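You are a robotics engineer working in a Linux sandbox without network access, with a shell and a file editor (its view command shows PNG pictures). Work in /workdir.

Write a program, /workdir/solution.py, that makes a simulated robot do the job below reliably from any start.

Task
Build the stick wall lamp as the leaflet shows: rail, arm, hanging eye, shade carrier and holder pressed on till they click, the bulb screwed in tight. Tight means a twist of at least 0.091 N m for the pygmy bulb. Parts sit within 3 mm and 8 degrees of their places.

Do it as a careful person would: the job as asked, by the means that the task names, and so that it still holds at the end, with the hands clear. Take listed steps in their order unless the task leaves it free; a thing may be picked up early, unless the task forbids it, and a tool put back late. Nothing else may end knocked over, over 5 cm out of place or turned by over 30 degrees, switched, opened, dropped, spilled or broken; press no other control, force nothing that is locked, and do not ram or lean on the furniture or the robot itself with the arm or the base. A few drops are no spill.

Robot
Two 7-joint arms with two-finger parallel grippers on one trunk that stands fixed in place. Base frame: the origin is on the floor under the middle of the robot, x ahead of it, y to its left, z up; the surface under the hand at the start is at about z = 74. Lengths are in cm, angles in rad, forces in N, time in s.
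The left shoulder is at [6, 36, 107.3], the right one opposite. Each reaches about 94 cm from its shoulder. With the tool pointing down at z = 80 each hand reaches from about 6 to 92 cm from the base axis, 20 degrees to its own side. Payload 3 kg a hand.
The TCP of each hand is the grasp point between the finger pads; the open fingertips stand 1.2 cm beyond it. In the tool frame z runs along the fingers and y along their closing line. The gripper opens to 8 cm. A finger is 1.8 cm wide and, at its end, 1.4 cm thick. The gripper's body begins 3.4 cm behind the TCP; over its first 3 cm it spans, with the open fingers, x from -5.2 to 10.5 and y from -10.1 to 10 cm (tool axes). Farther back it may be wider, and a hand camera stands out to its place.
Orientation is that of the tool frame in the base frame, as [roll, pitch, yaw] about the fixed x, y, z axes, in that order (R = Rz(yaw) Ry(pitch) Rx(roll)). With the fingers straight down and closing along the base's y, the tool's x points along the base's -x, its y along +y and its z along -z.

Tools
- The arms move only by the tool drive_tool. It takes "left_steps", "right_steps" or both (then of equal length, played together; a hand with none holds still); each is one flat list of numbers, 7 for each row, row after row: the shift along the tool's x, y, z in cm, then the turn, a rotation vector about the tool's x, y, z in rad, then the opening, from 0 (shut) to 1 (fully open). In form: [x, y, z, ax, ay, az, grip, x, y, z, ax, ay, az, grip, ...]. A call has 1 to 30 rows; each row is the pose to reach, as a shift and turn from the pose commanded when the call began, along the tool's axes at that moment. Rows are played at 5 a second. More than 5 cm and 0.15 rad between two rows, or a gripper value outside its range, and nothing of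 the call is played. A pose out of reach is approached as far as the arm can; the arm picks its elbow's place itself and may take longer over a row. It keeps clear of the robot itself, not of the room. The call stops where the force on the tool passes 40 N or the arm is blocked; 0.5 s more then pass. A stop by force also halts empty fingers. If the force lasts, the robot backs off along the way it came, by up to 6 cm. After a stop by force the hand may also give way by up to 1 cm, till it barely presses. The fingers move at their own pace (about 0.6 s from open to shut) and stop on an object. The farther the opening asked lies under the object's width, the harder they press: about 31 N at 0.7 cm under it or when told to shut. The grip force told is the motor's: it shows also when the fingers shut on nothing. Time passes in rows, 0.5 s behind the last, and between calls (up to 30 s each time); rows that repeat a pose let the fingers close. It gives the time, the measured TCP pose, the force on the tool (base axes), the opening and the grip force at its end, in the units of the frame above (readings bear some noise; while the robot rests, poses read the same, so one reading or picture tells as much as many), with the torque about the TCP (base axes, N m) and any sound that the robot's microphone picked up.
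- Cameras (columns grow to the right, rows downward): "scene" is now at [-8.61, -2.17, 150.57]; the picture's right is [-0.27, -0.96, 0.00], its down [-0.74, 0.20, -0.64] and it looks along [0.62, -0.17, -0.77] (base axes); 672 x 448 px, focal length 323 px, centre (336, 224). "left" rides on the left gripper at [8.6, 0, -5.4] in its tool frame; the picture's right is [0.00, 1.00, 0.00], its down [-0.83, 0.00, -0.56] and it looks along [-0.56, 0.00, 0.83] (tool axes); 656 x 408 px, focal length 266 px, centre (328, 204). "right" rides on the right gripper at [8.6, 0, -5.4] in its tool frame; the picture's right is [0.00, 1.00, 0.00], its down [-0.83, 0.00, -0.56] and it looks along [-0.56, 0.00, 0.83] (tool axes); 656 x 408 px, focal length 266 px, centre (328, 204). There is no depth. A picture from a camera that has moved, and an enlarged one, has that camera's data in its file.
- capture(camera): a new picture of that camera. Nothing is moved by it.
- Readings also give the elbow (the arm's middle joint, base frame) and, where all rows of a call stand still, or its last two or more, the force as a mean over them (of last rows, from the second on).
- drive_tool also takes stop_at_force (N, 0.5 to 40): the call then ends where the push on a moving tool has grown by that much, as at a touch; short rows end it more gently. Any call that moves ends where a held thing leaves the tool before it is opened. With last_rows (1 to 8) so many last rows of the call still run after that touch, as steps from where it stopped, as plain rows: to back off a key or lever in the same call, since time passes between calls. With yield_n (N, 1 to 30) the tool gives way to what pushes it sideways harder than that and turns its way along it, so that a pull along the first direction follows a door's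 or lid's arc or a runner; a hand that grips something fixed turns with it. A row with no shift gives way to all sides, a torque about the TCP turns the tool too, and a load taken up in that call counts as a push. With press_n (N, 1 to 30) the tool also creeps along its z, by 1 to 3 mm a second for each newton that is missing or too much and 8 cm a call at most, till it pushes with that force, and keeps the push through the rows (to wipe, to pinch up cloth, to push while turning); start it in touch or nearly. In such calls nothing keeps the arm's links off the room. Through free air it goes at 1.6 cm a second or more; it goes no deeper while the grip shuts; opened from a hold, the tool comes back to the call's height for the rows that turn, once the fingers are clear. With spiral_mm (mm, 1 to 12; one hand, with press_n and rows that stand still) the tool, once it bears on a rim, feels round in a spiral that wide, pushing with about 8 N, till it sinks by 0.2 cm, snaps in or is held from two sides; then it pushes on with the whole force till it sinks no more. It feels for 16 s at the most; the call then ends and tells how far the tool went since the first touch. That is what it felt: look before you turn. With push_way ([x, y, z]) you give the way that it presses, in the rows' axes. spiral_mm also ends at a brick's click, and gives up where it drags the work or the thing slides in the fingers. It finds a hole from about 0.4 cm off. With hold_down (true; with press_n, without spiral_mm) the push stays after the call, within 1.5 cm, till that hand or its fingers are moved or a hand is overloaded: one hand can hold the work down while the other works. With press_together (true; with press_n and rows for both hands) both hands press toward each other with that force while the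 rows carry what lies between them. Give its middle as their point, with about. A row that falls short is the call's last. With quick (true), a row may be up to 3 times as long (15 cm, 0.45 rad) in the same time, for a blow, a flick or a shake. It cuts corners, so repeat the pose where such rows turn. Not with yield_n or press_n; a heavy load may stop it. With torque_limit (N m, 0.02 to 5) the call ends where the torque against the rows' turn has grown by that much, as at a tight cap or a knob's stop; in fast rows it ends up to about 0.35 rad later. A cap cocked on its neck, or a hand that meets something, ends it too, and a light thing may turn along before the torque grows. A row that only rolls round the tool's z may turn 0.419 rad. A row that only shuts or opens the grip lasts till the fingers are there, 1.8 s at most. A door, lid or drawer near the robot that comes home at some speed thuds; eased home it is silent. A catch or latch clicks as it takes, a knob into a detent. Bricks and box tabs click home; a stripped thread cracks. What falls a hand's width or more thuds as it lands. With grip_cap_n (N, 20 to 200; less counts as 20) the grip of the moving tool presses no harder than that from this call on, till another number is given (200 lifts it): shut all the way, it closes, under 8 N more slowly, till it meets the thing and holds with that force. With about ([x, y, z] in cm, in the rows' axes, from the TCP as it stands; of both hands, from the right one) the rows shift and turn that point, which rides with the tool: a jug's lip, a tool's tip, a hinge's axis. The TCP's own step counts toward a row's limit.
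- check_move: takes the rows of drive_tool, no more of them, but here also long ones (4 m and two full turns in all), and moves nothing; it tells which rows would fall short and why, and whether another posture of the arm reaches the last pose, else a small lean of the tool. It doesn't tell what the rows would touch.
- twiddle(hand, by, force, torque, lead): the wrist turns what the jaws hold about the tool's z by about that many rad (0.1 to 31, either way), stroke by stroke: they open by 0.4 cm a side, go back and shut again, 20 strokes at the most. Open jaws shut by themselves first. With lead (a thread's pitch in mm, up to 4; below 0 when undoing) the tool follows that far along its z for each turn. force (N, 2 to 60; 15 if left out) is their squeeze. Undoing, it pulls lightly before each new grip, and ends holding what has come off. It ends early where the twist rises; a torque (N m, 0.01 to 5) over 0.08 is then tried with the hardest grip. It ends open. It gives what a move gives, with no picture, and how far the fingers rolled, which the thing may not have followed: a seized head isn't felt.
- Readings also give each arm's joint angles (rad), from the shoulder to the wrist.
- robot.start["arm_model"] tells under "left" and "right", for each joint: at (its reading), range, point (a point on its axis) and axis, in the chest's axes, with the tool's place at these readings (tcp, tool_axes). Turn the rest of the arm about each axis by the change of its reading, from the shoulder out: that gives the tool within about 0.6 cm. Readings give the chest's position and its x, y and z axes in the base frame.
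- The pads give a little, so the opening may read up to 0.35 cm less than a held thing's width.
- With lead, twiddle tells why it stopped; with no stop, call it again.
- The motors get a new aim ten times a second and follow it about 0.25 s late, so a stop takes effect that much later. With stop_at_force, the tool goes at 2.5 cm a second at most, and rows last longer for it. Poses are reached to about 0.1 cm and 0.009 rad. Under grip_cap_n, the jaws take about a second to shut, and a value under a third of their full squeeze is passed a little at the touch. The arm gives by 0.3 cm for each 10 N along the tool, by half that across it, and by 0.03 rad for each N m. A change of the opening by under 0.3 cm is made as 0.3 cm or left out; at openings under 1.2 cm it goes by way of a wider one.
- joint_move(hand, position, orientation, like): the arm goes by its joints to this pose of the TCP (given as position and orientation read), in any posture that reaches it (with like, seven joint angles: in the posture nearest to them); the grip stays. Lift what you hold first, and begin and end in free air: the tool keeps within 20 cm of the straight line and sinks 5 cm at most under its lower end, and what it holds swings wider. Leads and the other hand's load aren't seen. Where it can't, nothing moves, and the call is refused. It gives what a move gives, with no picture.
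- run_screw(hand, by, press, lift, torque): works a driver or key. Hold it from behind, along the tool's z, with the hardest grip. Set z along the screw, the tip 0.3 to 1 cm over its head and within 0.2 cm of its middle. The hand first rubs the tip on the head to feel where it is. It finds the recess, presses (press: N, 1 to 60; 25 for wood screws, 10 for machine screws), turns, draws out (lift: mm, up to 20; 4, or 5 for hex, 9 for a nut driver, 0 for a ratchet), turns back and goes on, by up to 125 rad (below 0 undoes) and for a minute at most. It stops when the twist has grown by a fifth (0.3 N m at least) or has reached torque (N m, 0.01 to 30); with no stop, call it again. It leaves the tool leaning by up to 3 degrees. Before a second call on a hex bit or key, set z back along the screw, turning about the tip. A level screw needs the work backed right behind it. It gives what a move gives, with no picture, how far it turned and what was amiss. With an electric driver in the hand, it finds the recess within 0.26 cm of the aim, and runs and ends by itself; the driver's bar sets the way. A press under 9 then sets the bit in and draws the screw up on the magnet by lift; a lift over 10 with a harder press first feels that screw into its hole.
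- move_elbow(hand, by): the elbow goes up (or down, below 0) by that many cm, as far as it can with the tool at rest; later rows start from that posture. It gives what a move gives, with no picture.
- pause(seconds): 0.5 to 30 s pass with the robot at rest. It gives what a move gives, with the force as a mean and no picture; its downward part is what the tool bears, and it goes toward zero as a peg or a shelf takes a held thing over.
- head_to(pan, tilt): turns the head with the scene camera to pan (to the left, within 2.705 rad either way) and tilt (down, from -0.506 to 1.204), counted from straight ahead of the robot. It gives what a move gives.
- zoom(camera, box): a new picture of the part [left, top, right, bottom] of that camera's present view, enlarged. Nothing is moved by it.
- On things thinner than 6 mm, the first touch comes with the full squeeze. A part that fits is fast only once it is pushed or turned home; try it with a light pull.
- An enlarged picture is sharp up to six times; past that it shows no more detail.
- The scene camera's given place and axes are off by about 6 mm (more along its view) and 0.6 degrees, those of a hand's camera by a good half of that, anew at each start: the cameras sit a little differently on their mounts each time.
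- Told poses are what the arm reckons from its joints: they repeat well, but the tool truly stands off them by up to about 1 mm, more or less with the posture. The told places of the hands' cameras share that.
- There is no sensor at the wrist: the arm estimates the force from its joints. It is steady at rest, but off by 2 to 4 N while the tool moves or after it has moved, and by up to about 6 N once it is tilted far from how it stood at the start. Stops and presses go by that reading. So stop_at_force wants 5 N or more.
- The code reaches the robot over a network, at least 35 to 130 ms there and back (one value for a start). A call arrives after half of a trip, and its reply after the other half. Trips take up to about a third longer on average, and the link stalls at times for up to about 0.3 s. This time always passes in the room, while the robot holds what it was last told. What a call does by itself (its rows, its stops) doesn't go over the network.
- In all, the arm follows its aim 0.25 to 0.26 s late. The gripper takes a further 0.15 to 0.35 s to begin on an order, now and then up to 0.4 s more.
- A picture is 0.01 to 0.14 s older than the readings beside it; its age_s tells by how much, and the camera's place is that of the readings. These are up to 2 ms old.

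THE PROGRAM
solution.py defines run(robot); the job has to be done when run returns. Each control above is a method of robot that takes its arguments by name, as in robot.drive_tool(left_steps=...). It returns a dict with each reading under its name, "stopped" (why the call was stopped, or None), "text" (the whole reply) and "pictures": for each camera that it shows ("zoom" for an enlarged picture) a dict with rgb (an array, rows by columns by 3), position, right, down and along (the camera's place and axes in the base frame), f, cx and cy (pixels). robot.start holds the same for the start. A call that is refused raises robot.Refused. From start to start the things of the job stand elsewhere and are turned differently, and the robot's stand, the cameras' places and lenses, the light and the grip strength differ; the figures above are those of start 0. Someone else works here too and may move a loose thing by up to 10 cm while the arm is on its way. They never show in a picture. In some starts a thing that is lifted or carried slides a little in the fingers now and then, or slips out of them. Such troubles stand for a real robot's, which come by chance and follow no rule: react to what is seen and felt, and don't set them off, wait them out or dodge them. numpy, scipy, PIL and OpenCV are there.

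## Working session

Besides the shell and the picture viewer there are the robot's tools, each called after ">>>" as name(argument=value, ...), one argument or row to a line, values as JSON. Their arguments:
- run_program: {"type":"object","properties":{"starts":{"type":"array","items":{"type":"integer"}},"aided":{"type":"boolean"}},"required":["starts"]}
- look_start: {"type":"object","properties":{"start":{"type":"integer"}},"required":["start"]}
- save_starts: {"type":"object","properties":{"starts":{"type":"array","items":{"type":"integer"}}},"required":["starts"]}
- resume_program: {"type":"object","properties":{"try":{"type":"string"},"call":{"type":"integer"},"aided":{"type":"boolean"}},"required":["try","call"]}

Start 0 reads:
t: 0.0
left_position: [61.86, 17.12, 110.36]
left_orientation: [-3.141, 0.0, -3.14]
left_force: [0.0, 0.0, 0.0]
left_torque: [0.0, 0.0, 0.0]
left_finger_gap: 8.01
left_grasp_force: 0.0
left_joint angles: [0.216, 0.106, 0.113, 1.852, -0.012, 1.185, 0.335]
left_elbow: [16.99, 32.62, 137.91]
right_position: [57.61, -36.91, 109.32]
right_orientation: [-3.14, 0.0, 3.142]
right_force: [0.0, 0.0, 0.0]
right_torque: [0.0, 0.0, 0.0]
right_finger_gap: 8.01
right_grasp_force: 0.0
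right_joint angles: [-0.03, -0.11, 0.01, 2.138, 0.0, 1.114, -0.017]
right_elbow: [10.69, -36.01, 139.59]
chest position: [-0.0, 0.0, 107.3]
chest axes: [[1.0, 0.0004, 0.0], [-0.0004, 1.0, 0.0], [0.0, 0.0, 1.0]]
head pan, tilt: [-0.271, 0.871]
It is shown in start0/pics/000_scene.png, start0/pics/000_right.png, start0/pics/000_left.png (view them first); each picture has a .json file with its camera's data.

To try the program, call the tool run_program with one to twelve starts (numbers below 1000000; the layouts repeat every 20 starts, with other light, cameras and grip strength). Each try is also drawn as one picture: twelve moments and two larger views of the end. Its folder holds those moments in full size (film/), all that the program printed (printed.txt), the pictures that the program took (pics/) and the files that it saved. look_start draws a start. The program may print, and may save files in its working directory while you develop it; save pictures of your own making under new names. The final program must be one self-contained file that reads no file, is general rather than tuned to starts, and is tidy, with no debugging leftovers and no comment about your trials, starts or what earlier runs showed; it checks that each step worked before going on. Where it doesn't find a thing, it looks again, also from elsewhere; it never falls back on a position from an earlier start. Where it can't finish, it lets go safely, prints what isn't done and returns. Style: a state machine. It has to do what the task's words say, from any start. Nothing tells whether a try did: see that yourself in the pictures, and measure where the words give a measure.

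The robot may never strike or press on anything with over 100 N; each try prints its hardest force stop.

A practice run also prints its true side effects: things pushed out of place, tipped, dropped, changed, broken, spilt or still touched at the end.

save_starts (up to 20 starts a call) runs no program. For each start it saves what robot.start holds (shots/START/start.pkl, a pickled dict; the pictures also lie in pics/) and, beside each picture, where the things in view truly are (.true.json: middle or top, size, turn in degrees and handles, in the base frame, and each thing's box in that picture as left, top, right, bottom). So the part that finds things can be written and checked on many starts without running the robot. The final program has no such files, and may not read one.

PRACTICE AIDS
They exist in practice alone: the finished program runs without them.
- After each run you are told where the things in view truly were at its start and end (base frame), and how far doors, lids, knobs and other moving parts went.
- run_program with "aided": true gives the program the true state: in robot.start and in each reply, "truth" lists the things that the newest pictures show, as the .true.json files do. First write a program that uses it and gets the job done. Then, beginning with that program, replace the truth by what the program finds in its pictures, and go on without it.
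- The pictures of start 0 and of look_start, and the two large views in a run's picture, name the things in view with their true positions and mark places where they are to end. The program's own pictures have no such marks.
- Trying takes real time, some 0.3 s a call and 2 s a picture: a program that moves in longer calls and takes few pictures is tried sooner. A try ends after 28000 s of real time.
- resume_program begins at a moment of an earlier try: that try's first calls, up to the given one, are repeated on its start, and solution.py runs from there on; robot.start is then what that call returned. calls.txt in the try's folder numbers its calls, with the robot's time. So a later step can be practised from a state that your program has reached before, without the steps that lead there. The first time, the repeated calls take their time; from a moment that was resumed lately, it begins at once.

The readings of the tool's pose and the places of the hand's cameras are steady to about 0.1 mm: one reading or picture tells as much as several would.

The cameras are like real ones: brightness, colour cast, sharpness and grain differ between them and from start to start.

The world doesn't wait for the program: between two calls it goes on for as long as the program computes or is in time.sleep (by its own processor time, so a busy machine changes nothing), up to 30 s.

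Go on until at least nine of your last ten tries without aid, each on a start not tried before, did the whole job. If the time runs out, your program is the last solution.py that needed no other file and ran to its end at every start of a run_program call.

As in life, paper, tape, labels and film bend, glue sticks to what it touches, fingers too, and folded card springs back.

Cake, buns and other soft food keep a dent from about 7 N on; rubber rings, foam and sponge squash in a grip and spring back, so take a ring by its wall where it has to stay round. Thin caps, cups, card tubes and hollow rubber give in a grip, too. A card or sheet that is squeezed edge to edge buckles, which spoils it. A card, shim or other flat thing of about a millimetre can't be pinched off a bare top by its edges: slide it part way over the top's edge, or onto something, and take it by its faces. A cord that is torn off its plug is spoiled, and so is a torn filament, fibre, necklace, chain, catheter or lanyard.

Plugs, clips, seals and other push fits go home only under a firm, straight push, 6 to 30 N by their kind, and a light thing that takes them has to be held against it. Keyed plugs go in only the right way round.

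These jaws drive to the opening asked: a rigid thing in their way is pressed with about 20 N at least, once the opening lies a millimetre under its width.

```bash
cd /workdir; ls -laR . | head -50; cat start0/pics/*.json; nproc; python3 --version; python3 -c "import cv2, scipy, numpy; print(cv2.__version__, scipy.__version__, numpy.__version__)"; pip list 2>/dev/null
```

```text
.:
total 16
drwxr-xr-x  4 agent agent 4096 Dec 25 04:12 .
drwxr-xr-x 22 root  root  4096 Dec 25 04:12 ..
drwxr-xr-x  2 agent agent 4096 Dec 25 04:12 pics
drwxr-xr-x  3 agent agent 4096 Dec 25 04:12 start0

./pics:
total 8
drwxr-xr-x 2 agent agent 4096 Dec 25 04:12 .
drwxr-xr-x 4 agent agent 4096 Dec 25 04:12 ..

./start0:
total 12
drwxr-xr-x 3 agent agent 4096 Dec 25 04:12 .
drwxr-xr-x 4 agent agent 4096 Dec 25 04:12 ..
drwxr-xr-x 2 agent agent 4096 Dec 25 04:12 pics

./start0/pics:
total 1180
drwxr-xr-x 2 agent agent   4096 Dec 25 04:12 .
drwxr-xr-x 3 agent agent   4096 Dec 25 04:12 ..
-rw-r--r-- 1 agent agent    193 Jan  1  1970 000_left.json
-rw-r--r-- 1 agent agent 364382 Jan  1  1970 000_left.png
-rw-r--r-- 1 agent agent    192 Jan  1  1970 000_right.json
-rw-r--r-- 1 agent agent 381939 Jan  1  1970 000_right.png
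-rw-r--r-- 1 agent agent    197 Jan  1  1970 000_scene.json
-rw-r--r-- 1 agent agent 436995 Jan  1  1970 000_scene.png
{"position": [53.13, 17.16, 115.74], "right": [-0.0023, 1.0, 0.0007], "down": [0.8269, 0.0014, 0.5624], "along": [0.5623, 0.0018, -0.8269], "f": 266.2, "cx": 328.0, "cy": 204.0, "age_s": 0.122}{"position": [48.92, -36.89, 114.76], "right": [-0.001, 1.0, -0.0006], "down": [0.8274, 0.0012, 0.5618], "along": [0.5618, -0.0, -0.8274], "f": 266.2, "cx": 328.0, "cy": 204.0, "age_s": 0.106}{"position": [-8.61, -2.17, 150.57], "right": [-0.2675, -0.9636, 0.0], "down": [-0.7372, 0.2046, -0.6439], "along": [0.6205, -0.1722, -0.7651], "f": 322.8, "cx": 336.0, "cy": 224.0, "age_s": 0.109}2
Python 3.13.15
4.12.0 1.16.1 2.3.5
```

View /workdir/start0/pics/000_scene.png

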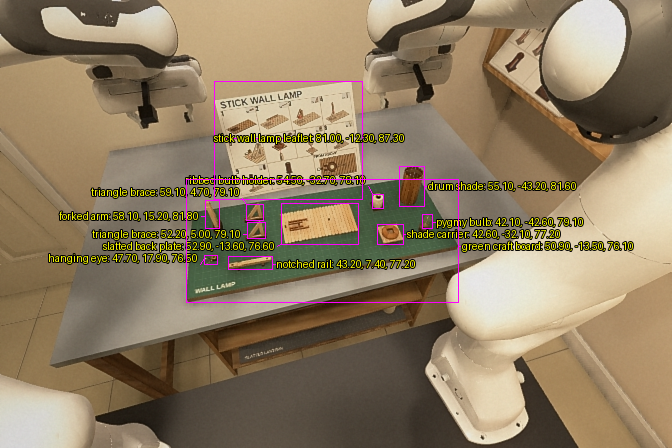

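View /workdir/start0/pics/000_right.png

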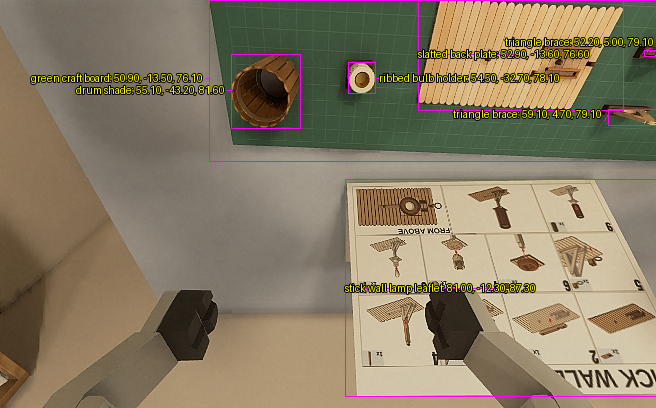

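View /workdir/start0/pics/000_left.png

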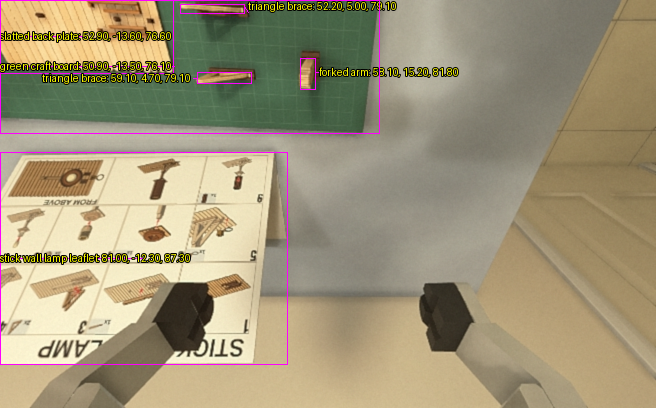

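>>> save_starts(
  starts=[0,1,2,3,4,5,6,7,8,9,10,11,12,13,14,15,16,17,18,19],
)

```text
shots/0: start.pkl, pics/000_scene.true.json, pics/000_right.true.json, pics/000_left.true.json
shots/1: start.pkl, pics/000_scene.true.json, pics/000_right.true.json, pics/000_left.true.json
shots/2: start.pkl, pics/000_scene.true.json, pics/000_right.true.json, pics/000_left.true.json
shots/3: start.pkl, pics/000_scene.true.json, pics/000_right.true.json, pics/000_left.true.json
shots/4: start.pkl, pics/000_scene.true.json, pics/000_right.true.json, pics/000_left.true.json
shots/5: start.pkl, pics/000_scene.true.json, pics/000_right.true.json, pics/000_left.true.json
shots/6: start.pkl, pics/000_scene.true.json, pics/000_right.true.json, pics/000_left.true.json
shots/7: start.pkl, pics/000_scene.true.json, pics/000_right.true.json, pics/000_left.true.json
shots/8: start.pkl, pics/000_scene.true.json, pics/000_right.true.json, pics/000_left.true.json
shots/9: start.pkl, pics/000_scene.true.json, pics/000_right.true.json, pics/000_left.true.json
shots/10: start.pkl, pics/000_scene.true.json, pics/000_right.true.json, pics/000_left.true.json
shots/11: start.pkl, pics/000_scene.true.json, pics/000_right.true.json, pics/000_left.true.json
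shots/12: start.pkl, pics/000_scene.true.json, pics/000_right.true.json, pics/000_left.true.json
shots/13: start.pkl, pics/000_scene.true.json, pics/000_right.true.json, pics/000_left.true.json
shots/14: start.pkl, pics/000_scene.true.json, pics/000_right.true.json, pics/000_left.true.json
shots/15: start.pkl, pics/000_scene.true.json, pics/000_right.true.json, pics/000_left.true.json
shots/16: start.pkl, pics/000_scene.true.json, pics/000_right.true.json, pics/000_left.true.json
shots/17: start.pkl, pics/000_scene.true.json, pics/000_right.true.json, pics/000_left.true.json
shots/18: start.pkl, pics/000_scene.true.json, pics/000_right.true.json, pics/000_left.true.json
shots/19: start.pkl, pics/000_scene.true.json, pics/000_right.true.json, pics/000_left.true.json
```

>>> look_start(
  start=1,
)

```text
t: 0.0
left_position: [49.96, 23.46, 103.7]
left_orientation: [-3.142, 0.0, -3.142]
left_force: [0.0, 0.0, 0.0]
left_torque: [0.0, 0.0, 0.0]
left_finger_gap: 8.01
left_grasp_force: 0.1
left_joint angles: [0.133, -0.23, 0.141, 2.417, 0.04, 0.953, 0.248]
left_elbow: [6.49, 34.79, 139.91]
right_position: [57.2, -16.14, 107.4]
right_orientation: [-3.142, 0.002, 3.141]
right_force: [0.0, 0.0, 0.0]
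right_torque: [0.0, 0.0, 0.0]
right_finger_gap: 8.01
right_grasp_force: 0.1
right_joint angles: [0.3, 0.002, 0.07, 2.059, -0.002, 1.079, 0.37]
right_elbow: [13.81, -32.99, 138.9]
chest position: [-0.01, 0.01, 107.32]
chest axes: [[1.0, 0.0004, 0.0], [-0.0004, 1.0, 0.0], [0.0, 0.0, 1.0]]
head pan, tilt: [-0.157, 0.88]
pictures: runs/002_start1/pics/000_scene.png, runs/002_start1/pics/000_right.png, runs/002_start1/pics/000_left.png
```

```bash
cd /workdir; cat shots/0/pics/000_scene.true.json; echo; python3 -c "
import pickle
d=pickle.load(open('shots/0/start.pkl','rb'))
for k,v in d.items():
    if k=='pictures':
        for c,p in v.items(): print(c,{a:(b if a!='rgb' else b.shape) for a,b in p.items()})
    else: print(k,':',v)
"
```

```text
{"time_s": 0.0, "things": [{"name": "slatted back plate", "centre": [52.9, -13.6, 76.6], "size": [21.3, 11.3, 1.5], "yaw": -92.0, "tilt": 0, "foot_top_z": [75.9, 77.4], "box": [281, 203, 358, 244]}, {"name": "triangle brace", "centre": [52.2, 5.0, 79.1], "size": [5.0, 0.4, 6.5], "yaw": -92.0, "tilt": 0, "foot_top_z": [75.9, 82.4], "box": [247, 222, 265, 238]}, {"name": "triangle brace", "centre": [59.1, 4.7, 79.1], "size": [5.0, 0.4, 6.5], "yaw": -92.0, "tilt": 0, "foot_top_z": [75.9, 82.4], "box": [246, 204, 263, 220]}, {"name": "drum shade", "centre": [55.1, -43.2, 81.6], "size": [5.6, 5.6, 11.4], "yaw": -92.0, "tilt": 0, "foot_top_z": [75.9, 87.3], "box": [399, 166, 424, 206]}, {"name": "notched rail", "centre": [43.2, 7.4, 77.2], "size": [11.4, 1.0, 1.0], "yaw": -92.0, "tilt": 0, "foot_top_z": [76.7, 77.6], "box": [228, 256, 272, 269]}, {"name": "forked arm", "centre": [58.1, 15.2, 81.8], "size": [1.0, 1.9, 11.8], "yaw": -92.0, "tilt": 0, "foot_top_z": [75.9, 87.7], "box": [205, 200, 219, 228]}, {"name": "hanging eye", "centre":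 [47.7, 17.9, 76.5], "size": [3.7, 2.0, 1.2], "yaw": -92.0, "tilt": 0, "foot_top_z": [75.9, 77.1], "box": [204, 255, 217, 264]}, {"name": "shade carrier", "centre": [42.6, -32.1, 77.2], "size": [5.8, 5.8, 2.6], "yaw": -92.0, "tilt": 0, "foot_top_z": [75.9, 78.5], "box": [377, 224, 403, 244]}, {"name": "ribbed bulb holder", "centre": [54.5, -32.7, 78.1], "size": [3.0, 3.0, 4.3], "yaw": -92.0, "tilt": 0, "foot_top_z": [76.0, 80.3], "box": [372, 194, 383, 208]}, {"name": "pygmy bulb", "centre": [42.1, -42.6, 79.1], "size": [2.6, 2.6, 6.4], "yaw": -92.0, "tilt": 0, "foot_top_z": [75.9, 82.3], "box": [422, 214, 432, 228]}, {"name": "green craft board", "centre": [50.9, -13.5, 76.1], "size": [74.0, 30.0, 4.3], "yaw": -92.0, "tilt": 0, "foot_top_z": [74.0, 78.3], "box": [186, 179, 458, 302]}, {"name": "stick wall lamp leaflet", "centre": [81.0, -12.3, 87.3], "size": [42.0, 19.3, 26.5], "yaw": -89.0, "tilt": 0, "foot_top_z": [74.0, 100.5], "box": [214, 81, 362, 199]}]}
stopped : None
text : t: 0.0
left_position: [61.86, 17.12, 110.36]
left_orientation: [-3.141, 0.0, -3.14]
left_force: [0.0, 0.0, 0.0]
left_torque: [0.0, 0.0, 0.0]
left_finger_gap: 8.01
left_grasp_force: 0.0
left_joint angles: [0.216, 0.106, 0.113, 1.852, -0.012, 1.185, 0.335]
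left_elbow: [16.99, 32.62, 137.91]
right_position: [57.61, -36.91, 109.32]
right_orientation: [-3.14, 0.0, 3.142]
right_force: [0.0, 0.0, 0.0]
right_torque: [0.0, 0.0, 0.0]
right_finger_gap: 8.01
right_grasp_force: 0.0
right_joint angles: [-0.03, -0.11, 0.01, 2.138, 0.0, 1.114, -0.017]
right_elbow: [10.69, -36.01, 139.59]
chest position: [-0.0, 0.0, 107.3]
chest axes: [[1.0, 0.0004, 0.0], [-0.0004, 1.0, 0.0], [0.0, 0.0, 1.0]]
head pan, tilt: [-0.271, 0.871]
t : 0.0
left_position : [61.86, 17.12, 110.36]
left_orientation : [-3.141, 0.0, -3.14]
left_force : [0.0, 0.0, 0.0]
left_torque : [0.0, 0.0, 0.0]
left_finger_gap : 8.01
left_grasp_force : 0.0
left_joint angles : [0.216, 0.106, 0.113, 1.852, -0.012, 1.185, 0.335]
left_elbow : [16.99, 32.62, 137.91]
right_position : [57.61, -36.91, 109.32]
right_orientation : [-3.14, 0.0, 3.142]
right_force : [0.0, 0.0, 0.0]
right_torque : [0.0, 0.0, 0.0]
right_finger_gap : 8.01
right_grasp_force : 0.0
right_joint angles : [-0.03, -0.11, 0.01, 2.138, 0.0, 1.114, -0.017]
right_elbow : [10.69, -36.01, 139.59]
chest position : [-0.0, 0.0, 107.3]
chest axes : [[1.0, 0.0004, 0.0], [-0.0004, 1.0, 0.0], [0.0, 0.0, 1.0]]
head pan, tilt : [-0.271, 0.871]
scene {'position': array([ -8.61,  -2.17, 150.57]), 'right': array([-0.2675, -0.9636,  0.    ]), 'down': array([-0.7372,  0.2046, -0.6439]), 'along': array([ 0.6205, -0.1722, -0.7651]), 'f': 322.8, 'cx': 336.0, 'cy': 224.0, 'age_s': 0.109, 'rgb': (448, 672, 3)}
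right {'position': array([ 48.92, -36.89, 114.76]), 'right': array([-1.e-03,  1.e+00, -6.e-04]), 'down': array([0.8274, 0.0012, 0.5618]), 'along': array([ 0.5618, -0.    , -0.8274]), 'f': 266.2, 'cx': 328.0, 'cy': 204.0, 'age_s': 0.106, 'rgb': (408, 656, 3)}
left {'position': array([ 53.13,  17.16, 115.74]), 'right': array([-2.3e-03,  1.0e+00,  7.0e-04]), 'down': array([0.8269, 0.0014, 0.5624]), 'along': array([ 0.5623,  0.0018, -0.8269]), 'f': 266.2, 'cx': 328.0, 'cy': 204.0, 'age_s': 0.122, 'rgb': (408, 656, 3)}
arm_model : {'left': {'at': [0.21712, 0.10577, 0.11397, 1.85127, -0.01292, 1.1856, 0.3358], 'range': [[-2.86234, 2.86234], [-1.72788, 1.72788], [-2.86234, 2.86234], [0.10472, 3.03687], [-2.86234, 2.86234], [-0.57596, 3.12414], [-3.64774, 2.07694]], 'point': [[6.0, 36.0, 0.0], [6.0, 36.0, 0.0], [9.26, 35.28, 31.42], [17.01, 32.61, 30.56], [53.58, 19.98, 23.77], [53.58, 19.98, 23.77], [61.88, 17.09, 13.06]], 'axis': [[0.0, 0.0, -1.0], [0.2154, 0.9765, 0.0], [-0.103, 0.0227, -0.9944], [0.3244, 0.9458, -0.012], [-0.875, 0.3049, 0.376], [0.3291, 0.9443, 0.0], [0.0003, -0.0001, 1.0]], 'slides': [False, False, False, False, False, False, False], 'tcp': [61.88, 17.09, 3.06], 'tool_axes': [[-1.0, -0.0006, 0.0003], [-0.0006, 1.0, 0.0001], [-0.0003, 0.0001, -1.0]]}, 'right': {'at': [-0.02897, -0.10996, 0.01117, 2.1389, 0.00017, 1.11335, -0.01745], 'range': [[-2.86234, 2.86234], [-1.72788, 1.72788], [-2.86234, 2.86234], [0.10472, 3.03687], [-2.86234, 2.86234], [-0.57596, 3.12414], [-3.64774, 2.07694]], 'point': [[6.0, -36.0, 0.0], [6.0, -36.0, 0.0], [2.53, -35.9, 31.41], [10.73, -36.05, 32.31], [48.82, -36.74, 22.73], [48.82, -36.74, 22.73], [57.61, -36.91, 12.02]], 'axis': [[0.0, 0.0, 1.0], [0.029, 0.9996, 0.0], [-0.1097, 0.0032, 0.994], [0.018, 0.9998, -0.0012], [0.8967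, -0.0166, -0.4423], [0.0181, 0.9998, -0.001], [-0.0008, -0.001, -1.0]], 'slides': [False, False, False, False, False, False, False], 'tcp': [57.6, -36.92, 2.02], 'tool_axes': [[-1.0, 0.0006, 0.0008], [0.0006, 1.0, -0.001], [-0.0008, -0.001, -1.0]]}}
```

View /workdir/runs/002_start1/pics/000_scene.png

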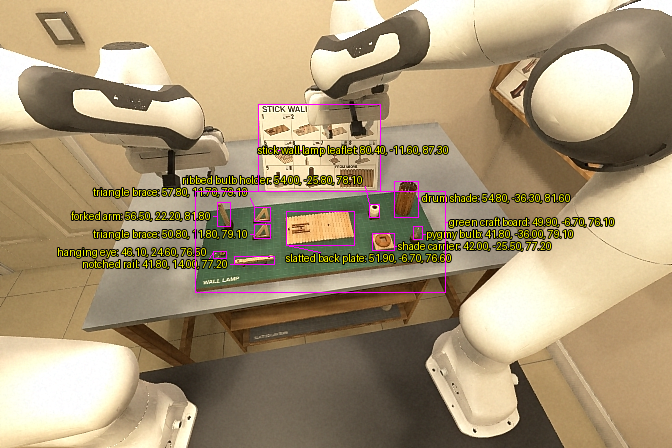

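```bash
cd /workdir; python3 -c "
import json,numpy as np
for s in range(20):
    d=json.load(open(f'shots/{s}/pics/000_scene.true.json'))['things']
    b=[t for t in d if 'board' in t['name']][0]
    y=np.radians(b['yaw']);R=np.array([[np.cos(y),-np.sin(y)],[np.sin(y),np.cos(y)]])
    print('START',s,b['centre'],b['size'],b['yaw'],b['foot_top_z'])
    for t in d:
        if t is b: continue
        r=R.T@(np.array(t['centre'][:2])-b['centre'][:2])
        print('   %-26s'%t['name'],np.round(r,1),t['size'],round(t['yaw']-b['yaw'],1),t['foot_top_z'],t['tilt'], {k:v for k,v in t.items() if k not in ('name','centre','size','yaw','tilt','foot_top_z','box')})
"
```

```text
START 0 [50.9, -13.5, 76.1] [74.0, 30.0, 4.3] -92.0 [74.0, 78.3]
   slatted back plate         [0. 2.] [21.3, 11.3, 1.5] 0.0 [75.9, 77.4] 0 {}
   triangle brace             [-18.5   0.7] [5.0, 0.4, 6.5] 0.0 [75.9, 82.4] 0 {}
   triangle brace             [-18.5   7.6] [5.0, 0.4, 6.5] 0.0 [75.9, 82.4] 0 {}
   drum shade                 [29.5  5.2] [5.6, 5.6, 11.4] 0.0 [75.9, 87.3] 0 {}
   notched rail               [-20.6  -8.4] [11.4, 1.0, 1.0] 0.0 [76.7, 77.6] 0 {}
   forked arm                 [-28.9   6.2] [1.0, 1.9, 11.8] 0.0 [75.9, 87.7] 0 {}
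   hanging eye                [-31.3  -4.3] [3.7, 2.0, 1.2] 0.0 [75.9, 77.1] 0 {}
   shade carrier              [18.9 -7.6] [5.8, 5.8, 2.6] 0.0 [75.9, 78.5] 0 {}
   ribbed bulb holder         [19.1  4.3] [3.0, 3.0, 4.3] 0.0 [76.0, 80.3] 0 {}
   pygmy bulb                 [29.4 -7.8] [2.6, 2.6, 6.4] 0.0 [75.9, 82.3] 0 {}
   stick wall lamp leaflet    [-2.2 30. ] [42.0, 19.3, 26.5] 3.0 [74.0, 100.5] 0 {}
START 1 [49.9, -6.7, 76.1] [74.0, 30.0, 4.3] -91.0 [74.0, 78.3]
   slatted back plate         [-0.  2.] [21.3, 11.3, 1.5] 0.0 [75.9, 77.4] 0 {}
   triangle brace             [-18.5   0.6] [5.0, 0.4, 6.5] 0.0 [75.9, 82.4] 0 {}
   triangle brace             [-18.5   7.6] [5.0, 0.4, 6.5] 0.0 [75.9, 82.4] 0 {}
   drum shade                 [29.5  5.4] [5.6, 5.6, 11.4] 0.0 [75.9, 87.3] 0 {}
   notched rail               [-20.6  -8.5] [11.4, 1.0, 1.0] 0.0 [76.7, 77.6] 0 {}
   forked arm                 [-29.    6.1] [1.0, 1.9, 11.8] 0.0 [75.9, 87.7] 0 {}
   hanging eye                [-31.2  -4.3] [3.7, 2.0, 1.2] 0.0 [75.9, 77.1] 0 {}
   shade carrier              [18.9 -7.6] [5.8, 5.8, 2.6] 0.0 [75.9, 78.5] 0 {}
   ribbed bulb holder         [19.   4.4] [3.0, 3.0, 4.3] 0.0 [76.0, 80.3] 0 {}
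   pygmy bulb                 [29.4 -7.6] [2.6, 2.6, 6.4] 0.0 [75.9, 82.3] 0 {}
   stick wall lamp leaflet    [ 4.4 30.6] [42.0, 19.3, 26.5] -8.0 [74.0, 100.5] 0 {}
START 2 [59.8, -14.9, 76.1] [74.0, 30.0, 4.3] -93.0 [74.0, 78.3]
   slatted back plate         [-0.  2.] [21.3, 11.3, 1.5] 0.0 [75.9, 77.4] 0 {}
   triangle brace             [-18.5   0.6] [5.0, 0.4, 6.5] 0.0 [75.9, 82.4] 0 {}
   triangle brace             [-18.4   7.6] [5.0, 0.4, 6.5] 0.0 [75.9, 82.4] 0 {}
   drum shade                 [29.6  5.3] [5.6, 5.6, 11.4] 0.0 [75.9, 87.3] 0 {}
   notched rail               [-20.6  -8.4] [11.4, 1.0, 1.0] 0.0 [76.7, 77.6] 0 {}
   forked arm                 [-29.    6.2] [1.0, 1.9, 11.8] 0.0 [75.9, 87.7] 0 {}
   hanging eye                [-31.2  -4.2] [3.7, 2.0, 1.2] 0.0 [75.9, 77.1] 0 {}
   shade carrier              [18.9 -7.7] [5.8, 5.8, 2.6] 0.0 [75.9, 78.5] 0 {}
   ribbed bulb holder         [19.   4.3] [3.0, 3.0, 4.3] 0.0 [76.0, 80.3] 0 {}
   pygmy bulb                 [29.4 -7.8] [2.6, 2.6, 6.4] 0.0 [75.9, 82.3] 0 {}
START 3 [49.6, -8.1, 76.1] [74.0, 30.0, 4.3] -94.0 [74.0, 78.3]
   slatted back plate         [-0.  2.] [21.3, 11.3, 1.5] 0.0 [75.9, 77.4] 0 {}
   triangle brace             [-18.6   0.5] [5.0, 0.4, 6.5] 0.0 [75.9, 82.4] 0 {}
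   triangle brace             [-18.6   7.4] [5.0, 0.4, 6.5] 0.0 [75.9, 82.4] 0 {}
   drum shade                 [29.5  5.7] [5.6, 5.6, 11.4] 0.0 [75.9, 87.3] 0 {}
   notched rail               [-20.5  -8.5] [11.4, 1.0, 1.0] 0.0 [76.7, 77.6] 0 {}
   forked arm                 [-29.1   5.9] [1.0, 1.9, 11.8] 0.0 [75.9, 87.7] 0 {}
   hanging eye                [-31.3  -4.6] [3.7, 2.0, 1.2] 0.0 [75.9, 77.1] 0 {}
   shade carrier              [19.  -7.4] [5.8, 5.8, 2.6] 0.0 [75.9, 78.5] 0 {}
   ribbed bulb holder         [18.9  4.6] [3.0, 3.0, 4.3] 0.0 [76.0, 80.3] 0 {}
   pygmy bulb                 [29.5 -7.4] [2.6, 2.6, 6.4] 0.0 [75.9, 82.3] 0 {}
   stick wall lamp leaflet    [-9.3 32.7] [42.0, 19.3, 26.5] 17.0 [74.0, 100.5] 0 {}
START 4 [54.2, -0.5, 76.1] [74.0, 30.0, 4.3] -92.0 [74.0, 78.3]
   slatted back plate         [0. 2.] [21.3, 11.3, 1.5] 0.0 [75.9, 77.4] 0 {}
   triangle brace             [-18.5   0.5] [5.0, 0.4, 6.5] 0.0 [75.9, 82.4] 0 {}
   triangle brace             [-18.5   7.5] [5.0, 0.4, 6.5] 0.0 [75.9, 82.4] 0 {}
   drum shade                 [29.5  5.5] [5.6, 5.6, 11.4] 0.0 [75.9, 87.3] 0 {}
   notched rail               [-20.5  -8.5] [11.4, 1.0, 1.0] 0.0 [76.7, 77.6] 0 {}
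   forked arm                 [-29.   6.] [1.0, 1.9, 11.8] 0.0 [75.9, 87.7] 0 {}
   hanging eye                [-31.3  -4.6] [3.7, 2.0, 1.2] 0.0 [75.9, 77.1] 0 {}
   shade carrier              [19.  -7.5] [5.8, 5.8, 2.6] 0.0 [75.9, 78.5] 0 {}
   ribbed bulb holder         [19.1  4.5] [3.0, 3.0, 4.3] 0.0 [76.0, 80.3] 0 {}
   pygmy bulb                 [29.5 -7.5] [2.6, 2.6, 6.4] 0.0 [75.9, 82.3] 0 {}
   stick wall lamp leaflet    [-4.8 31.2] [42.0, 19.3, 26.5] 8.0 [74.0, 100.5] 0 {}
START 5 [54.9, -8.7, 76.1] [74.0, 30.0, 4.3] -93.0 [74.0, 78.3]
   slatted back plate         [-0.  2.] [21.3, 11.3, 1.5] 0.0 [75.9, 77.4] 0 {}
   triangle brace             [-18.4   0.4] [5.0, 0.4, 6.5] 0.0 [75.9, 82.4] 0 {}
   triangle brace             [-18.4   7.4] [5.0, 0.4, 6.5] 0.0 [75.9, 82.4] 0 {}
   drum shade                 [29.6  5.5] [5.6, 5.6, 11.4] 0.0 [75.9, 87.3] 0 {}
   notched rail               [-20.5  -8.5] [11.4, 1.0, 1.0] 0.0 [76.7, 77.6] 0 {}
   forked arm                 [-29.   6.] [1.0, 1.9, 11.8] 0.0 [75.9, 87.7] 0 {}
   hanging eye                [-31.2  -4.5] [3.7, 2.0, 1.2] 0.0 [75.9, 77.1] 0 {}
   shade carrier              [19.  -7.5] [5.8, 5.8, 2.6] 0.0 [75.9, 78.5] 0 {}
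   ribbed bulb holder         [19.   4.5] [3.0, 3.0, 4.3] 0.0 [76.0, 80.3] 0 {}
   pygmy bulb                 [29.5 -7.6] [2.6, 2.6, 6.4] 0.0 [75.9, 82.3] 0 {}
START 6 [44.4, -12.6, 76.1] [74.0, 30.0, 4.3] -91.0 [74.0, 78.3]
   slatted back plate         [-0.  2.] [21.3, 11.3, 1.5] 0.0 [75.9, 77.4] 0 {}
   triangle brace             [-18.5   0.4] [5.0, 0.4, 6.5] 0.0 [75.9, 82.4] 0 {}
   triangle brace             [-18.5   7.4] [5.0, 0.4, 6.5] 0.0 [75.9, 82.4] 0 {}
   drum shade                 [29.4  5.7] [5.6, 5.6, 11.4] 0.0 [75.9, 87.3] 0 {}
   notched rail               [-20.5  -8.7] [11.4, 1.0, 1.0] 0.0 [76.7, 77.6] 0 {}
   forked arm                 [-29.1   5.8] [1.0, 1.9, 11.8] 0.0 [75.9, 87.7] 0 {}
   shade carrier              [19.  -7.4] [5.8, 5.8, 2.6] 0.0 [75.9, 78.5] 0 {}
   ribbed bulb holder         [18.9  4.6] [3.0, 3.0, 4.3] 0.0 [76.0, 80.3] 0 {}
   pygmy bulb                 [29.5 -7.3] [2.6, 2.6, 6.4] 0.0 [75.9, 82.3] 0 {}
   stick wall lamp leaflet    [ 9.4 29.1] [42.0, 19.3, 26.5] 5.0 [74.0, 100.5] 0 {}
START 7 [44.6, -2.1, 76.1] [74.0, 30.0, 4.3] -90.0 [74.0, 78.3]
   slatted back plate         [0. 2.] [21.3, 11.3, 1.5] 0.0 [75.9, 77.4] 0 {}
   triangle brace             [-18.5   0.5] [5.0, 0.4, 6.5] 0.0 [75.9, 82.4] 0 {}
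   triangle brace             [-18.5   7.5] [5.0, 0.4, 6.5] 0.0 [75.9, 82.4] 0 {}
   drum shade                 [29.5  5.4] [5.6, 5.6, 11.4] 0.0 [75.9, 87.3] 0 {}
   notched rail               [-20.6  -8.5] [11.4, 1.0, 1.0] 0.0 [76.7, 77.6] 0 {}
   forked arm                 [-29.   6.] [1.0, 1.9, 11.8] 0.0 [75.9, 87.7] 0 {}
   hanging eye                [-31.3  -4.5] [3.7, 2.0, 1.2] 0.0 [75.9, 77.1] 0 {}
   shade carrier              [18.9 -7.6] [5.8, 5.8, 2.6] 0.0 [75.9, 78.5] 0 {}
   ribbed bulb holder         [19.   4.4] [3.0, 3.0, 4.3] 0.0 [76.0, 80.3] 0 {}
   pygmy bulb                 [29.4 -7.6] [2.6, 2.6, 6.4] 0.0 [75.9, 82.3] 0 {}
   stick wall lamp leaflet    [-9.5 33.4] [42.0, 19.3, 26.5] 1.0 [74.0, 100.5] 0 {}
START 8 [45.9, -2.5, 76.1] [74.0, 30.0, 4.3] -93.0 [74.0, 78.3]
   slatted back plate         [-0.1  2. ] [21.3, 11.3, 1.5] 0.0 [75.9, 77.4] 0 {}
   triangle brace             [-18.5   0.4] [5.0, 0.4, 6.5] 0.0 [75.9, 82.4] 0 {}
   triangle brace             [-18.6   7.4] [5.0, 0.4, 6.5] 0.0 [75.9, 82.4] 0 {}
   drum shade                 [29.4  5.6] [5.6, 5.6, 11.4] 0.0 [75.9, 87.3] 0 {}
   notched rail               [-20.5  -8.6] [11.4, 1.0, 1.0] 0.0 [76.7, 77.6] 0 {}
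   forked arm                 [-29.    5.9] [1.0, 1.9, 11.8] 0.0 [75.9, 87.7] 0 {}
   hanging eye                [-31.3  -4.6] [3.7, 2.0, 1.2] 0.0 [75.9, 77.1] 0 {}
   shade carrier              [19.  -7.4] [5.8, 5.8, 2.6] 0.0 [75.9, 78.5] 0 {}
   ribbed bulb holder         [18.9  4.6] [3.0, 3.0, 4.3] 0.0 [76.0, 80.3] 0 {}
   pygmy bulb                 [29.5 -7.4] [2.6, 2.6, 6.4] 0.0 [75.9, 82.3] 0 {}
   stick wall lamp leaflet    [ 5.6 32.1] [42.0, 19.3, 26.5] 4.0 [74.0, 100.5] 0 {}
START 9 [54.5, -2.7, 76.1] [74.0, 30.0, 4.3] -92.0 [74.0, 78.3]
   slatted back plate         [0. 2.] [21.3, 11.3, 1.5] 0.0 [75.9, 77.4] 0 {}
   triangle brace             [-18.4   0.4] [5.0, 0.4, 6.5] 0.0 [75.9, 82.4] 0 {}
   triangle brace             [-18.6   7.4] [5.0, 0.4, 6.5] 0.0 [75.9, 82.4] 0 {}
   drum shade                 [29.5  5.7] [5.6, 5.6, 11.4] 0.0 [75.9, 87.3] 0 {}
   notched rail               [-20.4  -8.7] [11.4, 1.0, 1.0] 0.0 [76.7, 77.6] 0 {}
   forked arm                 [-29.    5.7] [1.0, 1.9, 11.8] 0.0 [75.9, 87.7] 0 {}
   hanging eye                [-31.2  -4.8] [3.7, 2.0, 1.2] 0.0 [75.9, 77.1] 0 {}
   shade carrier              [19.1 -7.4] [5.8, 5.8, 2.6] 0.0 [75.9, 78.5] 0 {}
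   ribbed bulb holder         [19.1  4.6] [3.0, 3.0, 4.3] 0.0 [76.0, 80.3] 0 {}
   pygmy bulb                 [29.6 -7.3] [2.6, 2.6, 6.4] 0.0 [75.9, 82.3] 0 {}
   stick wall lamp leaflet    [ 4.1 34.6] [42.0, 19.3, 26.5] 21.0 [74.0, 100.5] 0 {}
START 10 [49.4, 3.0, 76.1] [74.0, 30.0, 4.3] -90.0 [74.0, 78.3]
   slatted back plate         [0. 2.] [21.3, 11.3, 1.5] 0.0 [75.9, 77.4] 0 {}
   triangle brace             [-18.5   0.5] [5.0, 0.4, 6.5] 0.0 [75.9, 82.4] 0 {}
   triangle brace             [-18.5   7.5] [5.0, 0.4, 6.5] 0.0 [75.9, 82.4] 0 {}
   drum shade                 [29.5  5.5] [5.6, 5.6, 11.4] 0.0 [75.9, 87.3] 0 {}
   notched rail               [-20.5  -8.5] [11.4, 1.0, 1.0] 0.0 [76.7, 77.6] 0 {}
   forked arm                 [-29.   6.] [1.0, 1.9, 11.8] 0.0 [75.9, 87.7] 0 {}
   hanging eye                [-31.2  -4.5] [3.7, 2.0, 1.2] 0.0 [75.9, 77.1] 0 {}
   shade carrier              [19.  -7.5] [5.8, 5.8, 2.6] 0.0 [75.9, 78.5] 0 {}
   ribbed bulb holder         [19.   4.5] [3.0, 3.0, 4.3] 0.0 [76.0, 80.3] 0 {}
   pygmy bulb                 [29.5 -7.5] [2.6, 2.6, 6.4] 0.0 [75.9, 82.3] 0 {}
   stick wall lamp leaflet    [-7.  31.3] [42.0, 19.3, 26.5] -11.0 [74.0, 100.5] 0 {}
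START 11 [45.1, 0.3, 76.1] [74.0, 30.0, 4.3] -93.0 [74.0, 78.3]
   slatted back plate         [-0.  2.] [21.3, 11.3, 1.5] 0.0 [75.9, 77.4] 0 {}
   triangle brace             [-18.4   0.3] [5.0, 0.4, 6.5] 0.0 [75.9, 82.4] 0 {}
   triangle brace             [-18.5   7.3] [5.0, 0.4, 6.5] 0.0 [75.9, 82.4] 0 {}
   drum shade                 [29.5  5.8] [5.6, 5.6, 11.4] 0.0 [75.9, 87.3] 0 {}
   notched rail               [-20.4  -8.7] [11.4, 1.0, 1.0] 0.0 [76.7, 77.6] 0 {}
   forked arm                 [-29.    5.8] [1.0, 1.9, 11.8] 0.0 [75.9, 87.7] 0 {}
   hanging eye                [-31.2  -4.7] [3.7, 2.0, 1.2] 0.0 [75.9, 77.1] 0 {}
   shade carrier              [19.1 -7.3] [5.8, 5.8, 2.6] 0.0 [75.9, 78.5] 0 {}
   ribbed bulb holder         [19.   4.7] [3.0, 3.0, 4.3] 0.0 [76.0, 80.3] 0 {}
   pygmy bulb                 [29.6 -7.3] [2.6, 2.6, 6.4] 0.0 [75.9, 82.3] 0 {}
   stick wall lamp leaflet    [-8.3 33.7] [42.0, 19.3, 26.5] -4.0 [74.0, 100.5] 0 {}
START 12 [51.1, -11.2, 76.1] [74.0, 30.0, 4.3] -93.0 [74.0, 78.3]
   slatted back plate         [-0.  2.] [21.3, 11.3, 1.5] 0.0 [75.9, 77.4] 0 {}
   triangle brace             [-18.5   0.5] [5.0, 0.4, 6.5] 0.0 [75.9, 82.4] 0 {}
   triangle brace             [-18.4   7.4] [5.0, 0.4, 6.5] 0.0 [75.9, 82.4] 0 {}
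   drum shade                 [29.6  5.5] [5.6, 5.6, 11.4] 0.0 [75.9, 87.3] 0 {}
   notched rail               [-20.5  -8.5] [11.4, 1.0, 1.0] 0.0 [76.7, 77.6] 0 {}
   forked arm                 [-29.   6.] [1.0, 1.9, 11.8] 0.0 [75.9, 87.7] 0 {}
   hanging eye                [-31.2  -4.5] [3.7, 2.0, 1.2] 0.0 [75.9, 77.1] 0 {}
   shade carrier              [19.  -7.5] [5.8, 5.8, 2.6] 0.0 [75.9, 78.5] 0 {}
   ribbed bulb holder         [19.   4.4] [3.0, 3.0, 4.3] 0.0 [76.0, 80.3] 0 {}
   pygmy bulb                 [29.5 -7.6] [2.6, 2.6, 6.4] 0.0 [75.9, 82.3] 0 {}
   stick wall lamp leaflet    [-0.2 31. ] [42.0, 19.3, 26.5] -5.0 [74.0, 100.5] 0 {}
START 13 [45.1, -7.2, 76.1] [74.0, 30.0, 4.3] -92.0 [74.0, 78.3]
   slatted back plate         [0. 2.] [21.3, 11.3, 1.5] 0.0 [75.9, 77.4] 0 {}
   triangle brace             [-18.5   0.5] [5.0, 0.4, 6.5] 0.0 [75.9, 82.4] 0 {}
   triangle brace             [-18.5   7.5] [5.0, 0.4, 6.5] 0.0 [75.9, 82.4] 0 {}
   drum shade                 [29.5  5.5] [5.6, 5.6, 11.4] 0.0 [75.9, 87.3] 0 {}
   notched rail               [-20.5  -8.5] [11.4, 1.0, 1.0] 0.0 [76.7, 77.6] 0 {}
   forked arm                 [-29.    5.9] [1.0, 1.9, 11.8] 0.0 [75.9, 87.7] 0 {}
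   hanging eye                [-31.2  -4.6] [3.7, 2.0, 1.2] 0.0 [75.9, 77.1] 0 {}
   shade carrier              [19.1 -7.4] [5.8, 5.8, 2.6] 0.0 [75.9, 78.5] 0 {}
   ribbed bulb holder         [19.1  4.5] [3.0, 3.0, 4.3] 0.0 [76.0, 80.3] 0 {}
   pygmy bulb                 [29.5 -7.5] [2.6, 2.6, 6.4] 0.0 [75.9, 82.3] 0 {}
   stick wall lamp leaflet    [-7.7 29.7] [42.0, 19.3, 26.5] 0.0 [74.0, 100.5] 0 {}
START 14 [44.8, -11.3, 76.1] [74.0, 30.0, 4.3] -93.0 [74.0, 78.3]
   slatted back plate         [-0.  2.] [21.3, 11.3, 1.5] 0.0 [75.9, 77.4] 0 {}
   triangle brace             [-18.4   0.4] [5.0, 0.4, 6.5] 0.0 [75.9, 82.4] 0 {}
   triangle brace             [-18.5   7.4] [5.0, 0.4, 6.5] 0.0 [75.9, 82.4] 0 {}
   drum shade                 [29.5  5.7] [5.6, 5.6, 11.4] 0.0 [75.9, 87.3] 0 {}
   notched rail               [-20.4  -8.6] [11.4, 1.0, 1.0] 0.0 [76.7, 77.6] 0 {}
   forked arm                 [-28.9   5.8] [1.0, 1.9, 11.8] 0.0 [75.9, 87.7] 0 {}
   hanging eye                [-31.2  -4.6] [3.7, 2.0, 1.2] 0.0 [75.9, 77.1] 0 {}
   shade carrier              [19.1 -7.4] [5.8, 5.8, 2.6] 0.0 [75.9, 78.5] 0 {}
   ribbed bulb holder         [19.   4.6] [3.0, 3.0, 4.3] 0.0 [76.0, 80.3] 0 {}
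   pygmy bulb                 [29.6 -7.3] [2.6, 2.6, 6.4] 0.0 [75.9, 82.3] 0 {}
   stick wall lamp leaflet    [ 2.2 29.9] [42.0, 19.3, 26.5] 8.0 [74.0, 100.5] 0 {}
START 15 [55.4, -4.0, 76.1] [74.0, 30.0, 4.3] -93.0 [74.0, 78.3]
   slatted back plate         [-0.  2.] [21.3, 11.3, 1.5] 0.0 [75.9, 77.4] 0 {}
   triangle brace             [-18.5   0.4] [5.0, 0.4, 6.5] 0.0 [75.9, 82.4] 0 {}
   triangle brace             [-18.5   7.4] [5.0, 0.4, 6.5] 0.0 [75.9, 82.4] 0 {}
   drum shade                 [29.4  5.5] [5.6, 5.6, 11.4] 0.0 [75.9, 87.3] 0 {}
   notched rail               [-20.5  -8.6] [11.4, 1.0, 1.0] 0.0 [76.7, 77.6] 0 {}
   forked arm                 [-29.    5.9] [1.0, 1.9, 11.8] 0.0 [75.9, 87.7] 0 {}
   hanging eye                [-31.2  -4.5] [3.7, 2.0, 1.2] 0.0 [75.9, 77.1] 0 {}
   shade carrier              [19.  -7.4] [5.8, 5.8, 2.6] 0.0 [75.9, 78.5] 0 {}
   ribbed bulb holder         [19.   4.6] [3.0, 3.0, 4.3] 0.0 [76.0, 80.3] 0 {}
   pygmy bulb                 [29.5 -7.4] [2.6, 2.6, 6.4] 0.0 [75.9, 82.3] 0 {}
   stick wall lamp leaflet    [ 5.4 31.2] [42.0, 19.3, 26.5] 6.0 [74.0, 100.5] 0 {}
START 16 [44.4, -12.2, 76.1] [74.0, 30.0, 4.3] -90.0 [74.0, 78.3]
   slatted back plate         [0. 2.] [21.3, 11.3, 1.5] 0.0 [75.9, 77.4] 0 {}
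   triangle brace             [-18.5   0.4] [5.0, 0.4, 6.5] 0.0 [75.9, 82.4] 0 {}
   triangle brace             [-18.5   7.4] [5.0, 0.4, 6.5] 0.0 [75.9, 82.4] 0 {}
   drum shade                 [29.5  5.5] [5.6, 5.6, 11.4] 0.0 [75.9, 87.3] 0 {}
   notched rail               [-20.4  -8.6] [11.4, 1.0, 1.0] 0.0 [76.7, 77.6] 0 {}
   forked arm                 [-29.    5.9] [1.0, 1.9, 11.8] 0.0 [75.9, 87.7] 0 {}
   hanging eye                [-31.2  -4.6] [3.7, 2.0, 1.2] 0.0 [75.9, 77.1] 0 {}
   shade carrier              [19.1 -7.5] [5.8, 5.8, 2.6] 0.0 [75.9, 78.5] 0 {}
   ribbed bulb holder         [19.   4.5] [3.0, 3.0, 4.3] 0.0 [76.0, 80.3] 0 {}
   pygmy bulb                 [29.6 -7.5] [2.6, 2.6, 6.4] 0.0 [75.9, 82.3] 0 {}
   stick wall lamp leaflet    [ 9.9 32.2] [42.0, 19.3, 26.5] -16.0 [74.0, 100.5] 0 {}
START 17 [44.8, -3.2, 76.1] [74.0, 30.0, 4.3] -91.0 [74.0, 78.3]
   slatted back plate         [-0.  2.] [21.3, 11.3, 1.5] 0.0 [75.9, 77.4] 0 {}
   triangle brace             [-18.5   0.6] [5.0, 0.4, 6.5] 0.0 [75.9, 82.4] 0 {}
   triangle brace             [-18.5   7.6] [5.0, 0.4, 6.5] 0.0 [75.9, 82.4] 0 {}
   drum shade                 [29.5  5.4] [5.6, 5.6, 11.4] 0.0 [75.9, 87.3] 0 {}
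   notched rail               [-20.6  -8.5] [11.4, 1.0, 1.0] 0.0 [76.7, 77.6] 0 {}
   forked arm                 [-29.    6.1] [1.0, 1.9, 11.8] 0.0 [75.9, 87.7] 0 {}
   hanging eye                [-31.2  -4.4] [3.7, 2.0, 1.2] 0.0 [75.9, 77.1] 0 {}
   shade carrier              [18.9 -7.6] [5.8, 5.8, 2.6] 0.0 [75.9, 78.5] 0 {}
   ribbed bulb holder         [18.9  4.4] [3.0, 3.0, 4.3] 0.0 [76.0, 80.3] 0 {}
   pygmy bulb                 [29.4 -7.6] [2.6, 2.6, 6.4] 0.0 [75.9, 82.3] 0 {}
   stick wall lamp leaflet    [-0.4 32.9] [42.0, 19.3, 26.5] 3.0 [74.0, 100.5] 0 {}
START 18 [44.6, -7.2, 76.1] [74.0, 30.0, 4.3] -91.0 [74.0, 78.3]
   slatted back plate         [0.1 2. ] [21.3, 11.3, 1.5] 0.0 [75.9, 77.4] 0 {}
   triangle brace             [-18.5   0.6] [5.0, 0.4, 6.5] 0.0 [75.9, 82.4] 0 {}
   triangle brace             [-18.4   7.6] [5.0, 0.4, 6.5] 0.0 [75.9, 82.4] 0 {}
   drum shade                 [29.5  5.3] [5.6, 5.6, 11.4] 0.0 [75.9, 87.3] 0 {}
   notched rail               [-20.6  -8.5] [11.4, 1.0, 1.0] 0.0 [76.7, 77.6] 0 {}
   forked arm                 [-28.9   6.1] [1.0, 1.9, 11.8] 0.0 [75.9, 87.7] 0 {}
   hanging eye                [-31.2  -4.3] [3.7, 2.0, 1.2] 0.0 [75.9, 77.1] 0 {}
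   shade carrier              [18.9 -7.7] [5.8, 5.8, 2.6] 0.0 [75.9, 78.5] 0 {}
   ribbed bulb holder         [19.   4.3] [3.0, 3.0, 4.3] 0.0 [76.0, 80.3] 0 {}
   pygmy bulb                 [29.4 -7.7] [2.6, 2.6, 6.4] 0.0 [75.9, 82.3] 0 {}
   stick wall lamp leaflet    [-5.  33.8] [42.0, 19.3, 26.5] -4.0 [74.0, 100.5] 0 {}
START 19 [54.4, -7.0, 76.1] [74.0, 30.0, 4.3] -90.0 [74.0, 78.3]
   slatted back plate         [0. 2.] [21.3, 11.3, 1.5] 0.0 [75.9, 77.4] 0 {}
   triangle brace             [-18.5   0.5] [5.0, 0.4, 6.5] 0.0 [75.9, 82.4] 0 {}
   triangle brace             [-18.5   7.5] [5.0, 0.4, 6.5] 0.0 [75.9, 82.4] 0 {}
   drum shade                 [29.5  5.5] [5.6, 5.6, 11.4] 0.0 [75.9, 87.3] 0 {}
   notched rail               [-20.5  -8.5] [11.4, 1.0, 1.0] 0.0 [76.7, 77.6] 0 {}
   forked arm                 [-29.   6.] [1.0, 1.9, 11.8] 0.0 [75.9, 87.7] 0 {}
   hanging eye                [-31.2  -4.5] [3.7, 2.0, 1.2] 0.0 [75.9, 77.1] 0 {}
   shade carrier              [19.  -7.5] [5.8, 5.8, 2.6] 0.0 [75.9, 78.5] 0 {}
   ribbed bulb holder         [19.   4.5] [3.0, 3.0, 4.3] 0.0 [76.0, 80.3] 0 {}
   pygmy bulb                 [29.5 -7.5] [2.6, 2.6, 6.4] 0.0 [75.9, 82.3] 0 {}
   stick wall lamp leaflet    [ 0.4 30.4] [42.0, 19.3, 26.5] -1.0 [74.0, 100.5] 0 {}
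```

```bash
cd /workdir; cat > solution.py <<'EOF'
import numpy as np
def run(robot):
    print([m for m in dir(robot) if not m.startswith('_')])
    r=robot.zoom(camera='scene',box=[210,78,370,202]); print(r['text'])
    r=robot.zoom(camera='scene',box=[215,95,295,155])
    r=robot.zoom(camera='scene',box=[280,90,360,150])
    r=robot.zoom(camera='scene',box=[220,130,300,200])
    r=robot.zoom(camera='scene',box=[285,125,365,195])
    r=robot.zoom(camera='scene',box=[190,190,290,280])
    r=robot.zoom(camera='scene',box=[270,190,370,255])
    r=robot.zoom(camera='scene',box=[360,160,460,250])
    r=robot.zoom(camera='right',box=[340,170,656,400])
    print(r['text'])
EOF
```

```text
(no output)
```

>>> run_program(
  starts=[0],
  aided=true,
)

```text
start 0: the program ran to its end; ended at 1 s after 9 calls; force stops 0; side effects: none; picture: runs/003_start0/film.png
truly, at the start (base frame, cm): slatted back plate middle [52.9, -13.6, 76.6], turned -92.0 degrees; triangle brace middle [52.2, 5.0, 79.1], turned -92.0 degrees; triangle brace middle [59.1, 4.7, 79.1], turned -92.0 degrees; drum shade middle [55.1, -43.2, 81.6], turned -92.0 degrees; notched rail middle [43.2, 7.4, 77.2], turned -92.0 degrees; forked arm middle [58.1, 15.2, 81.8], turned -92.0 degrees; hanging eye middle [47.7, 17.9, 76.5], turned -92.0 degrees; shade carrier middle [42.6, -32.1, 77.2], turned -92.0 degrees; ribbed bulb holder middle [54.5, -32.7, 78.1], turned -92.0 degrees; pygmy bulb middle [42.1, -42.6, 79.1], turned -92.0 degrees; green craft board middle [50.9, -13.5, 76.1], turned -92.0 degrees; stick wall lamp leaflet middle [81.0, -12.3, 87.3], turned -89.0 degrees
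truly, at the end (base frame, cm): slatted back plate middle [52.9, -13.6, 76.6], turned -92.0 degrees; triangle brace middle [52.2, 5.0, 79.1], turned -92.0 degrees; triangle brace middle [59.1, 4.7, 79.1], turned -92.0 degrees; drum shade middle [55.1, -43.2, 81.6], turned -92.0 degrees; notched rail middle [43.2, 7.4, 77.2], turned -92.0 degrees; forked arm middle [58.1, 15.2, 81.8], turned -92.0 degrees; hanging eye middle [47.7, 17.9, 76.5], turned -92.0 degrees; shade carrier middle [42.6, -32.1, 77.2], turned -92.0 degrees; ribbed bulb holder middle [54.5, -32.7, 78.1], turned -92.0 degrees; pygmy bulb middle [42.1, -42.6, 79.1], turned -92.0 degrees; green craft board middle [50.9, -13.5, 76.1], turned -92.0 degrees; stick wall lamp leaflet middle [81.0, -12.3, 87.3], turned -89.0 degrees
['Refused', 'start']
3.61 times; it has an f, cx and cy of its own
1.77 times; it has an f, cx and cy of its own
```

```bash
cd /workdir; ls -R runs/003_start0; cat runs/003_start0/calls.txt; cat runs/003_start0/printed.txt
```

```text
runs/003_start0:
calls.txt
film
film.png
pics
printed.txt
solution.py

runs/003_start0/film:
00_0s.png
01_0s.png
02_0s.png
03_0s.png
04_0s.png
05_0s.png
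06_1s.png
07_1s.png
08_1s.png
09_1s.png
10_1s.png
11_1s.png

runs/003_start0/pics:
000_left.json
000_left.png
000_right.json
000_right.png
000_scene.json
000_scene.png
001_zoom.json
001_zoom.png
002_zoom.json
002_zoom.png
003_zoom.json
003_zoom.png
004_zoom.json
004_zoom.png
005_zoom.json
005_zoom.png
006_zoom.json
006_zoom.png
007_zoom.json
007_zoom.png
008_zoom.json
008_zoom.png
009_zoom.json
009_zoom.png
1 0.1 s zoom
2 0.2 s zoom
3 0.3 s zoom
4 0.5 s zoom
5 0.6 s zoom
6 0.7 s zoom
7 0.8 s zoom
8 0.9 s zoom
9 1.1 s zoom
['Refused', 'start']
3.61 times; it has an f, cx and cy of its own
1.77 times; it has an f, cx and cy of its own
```

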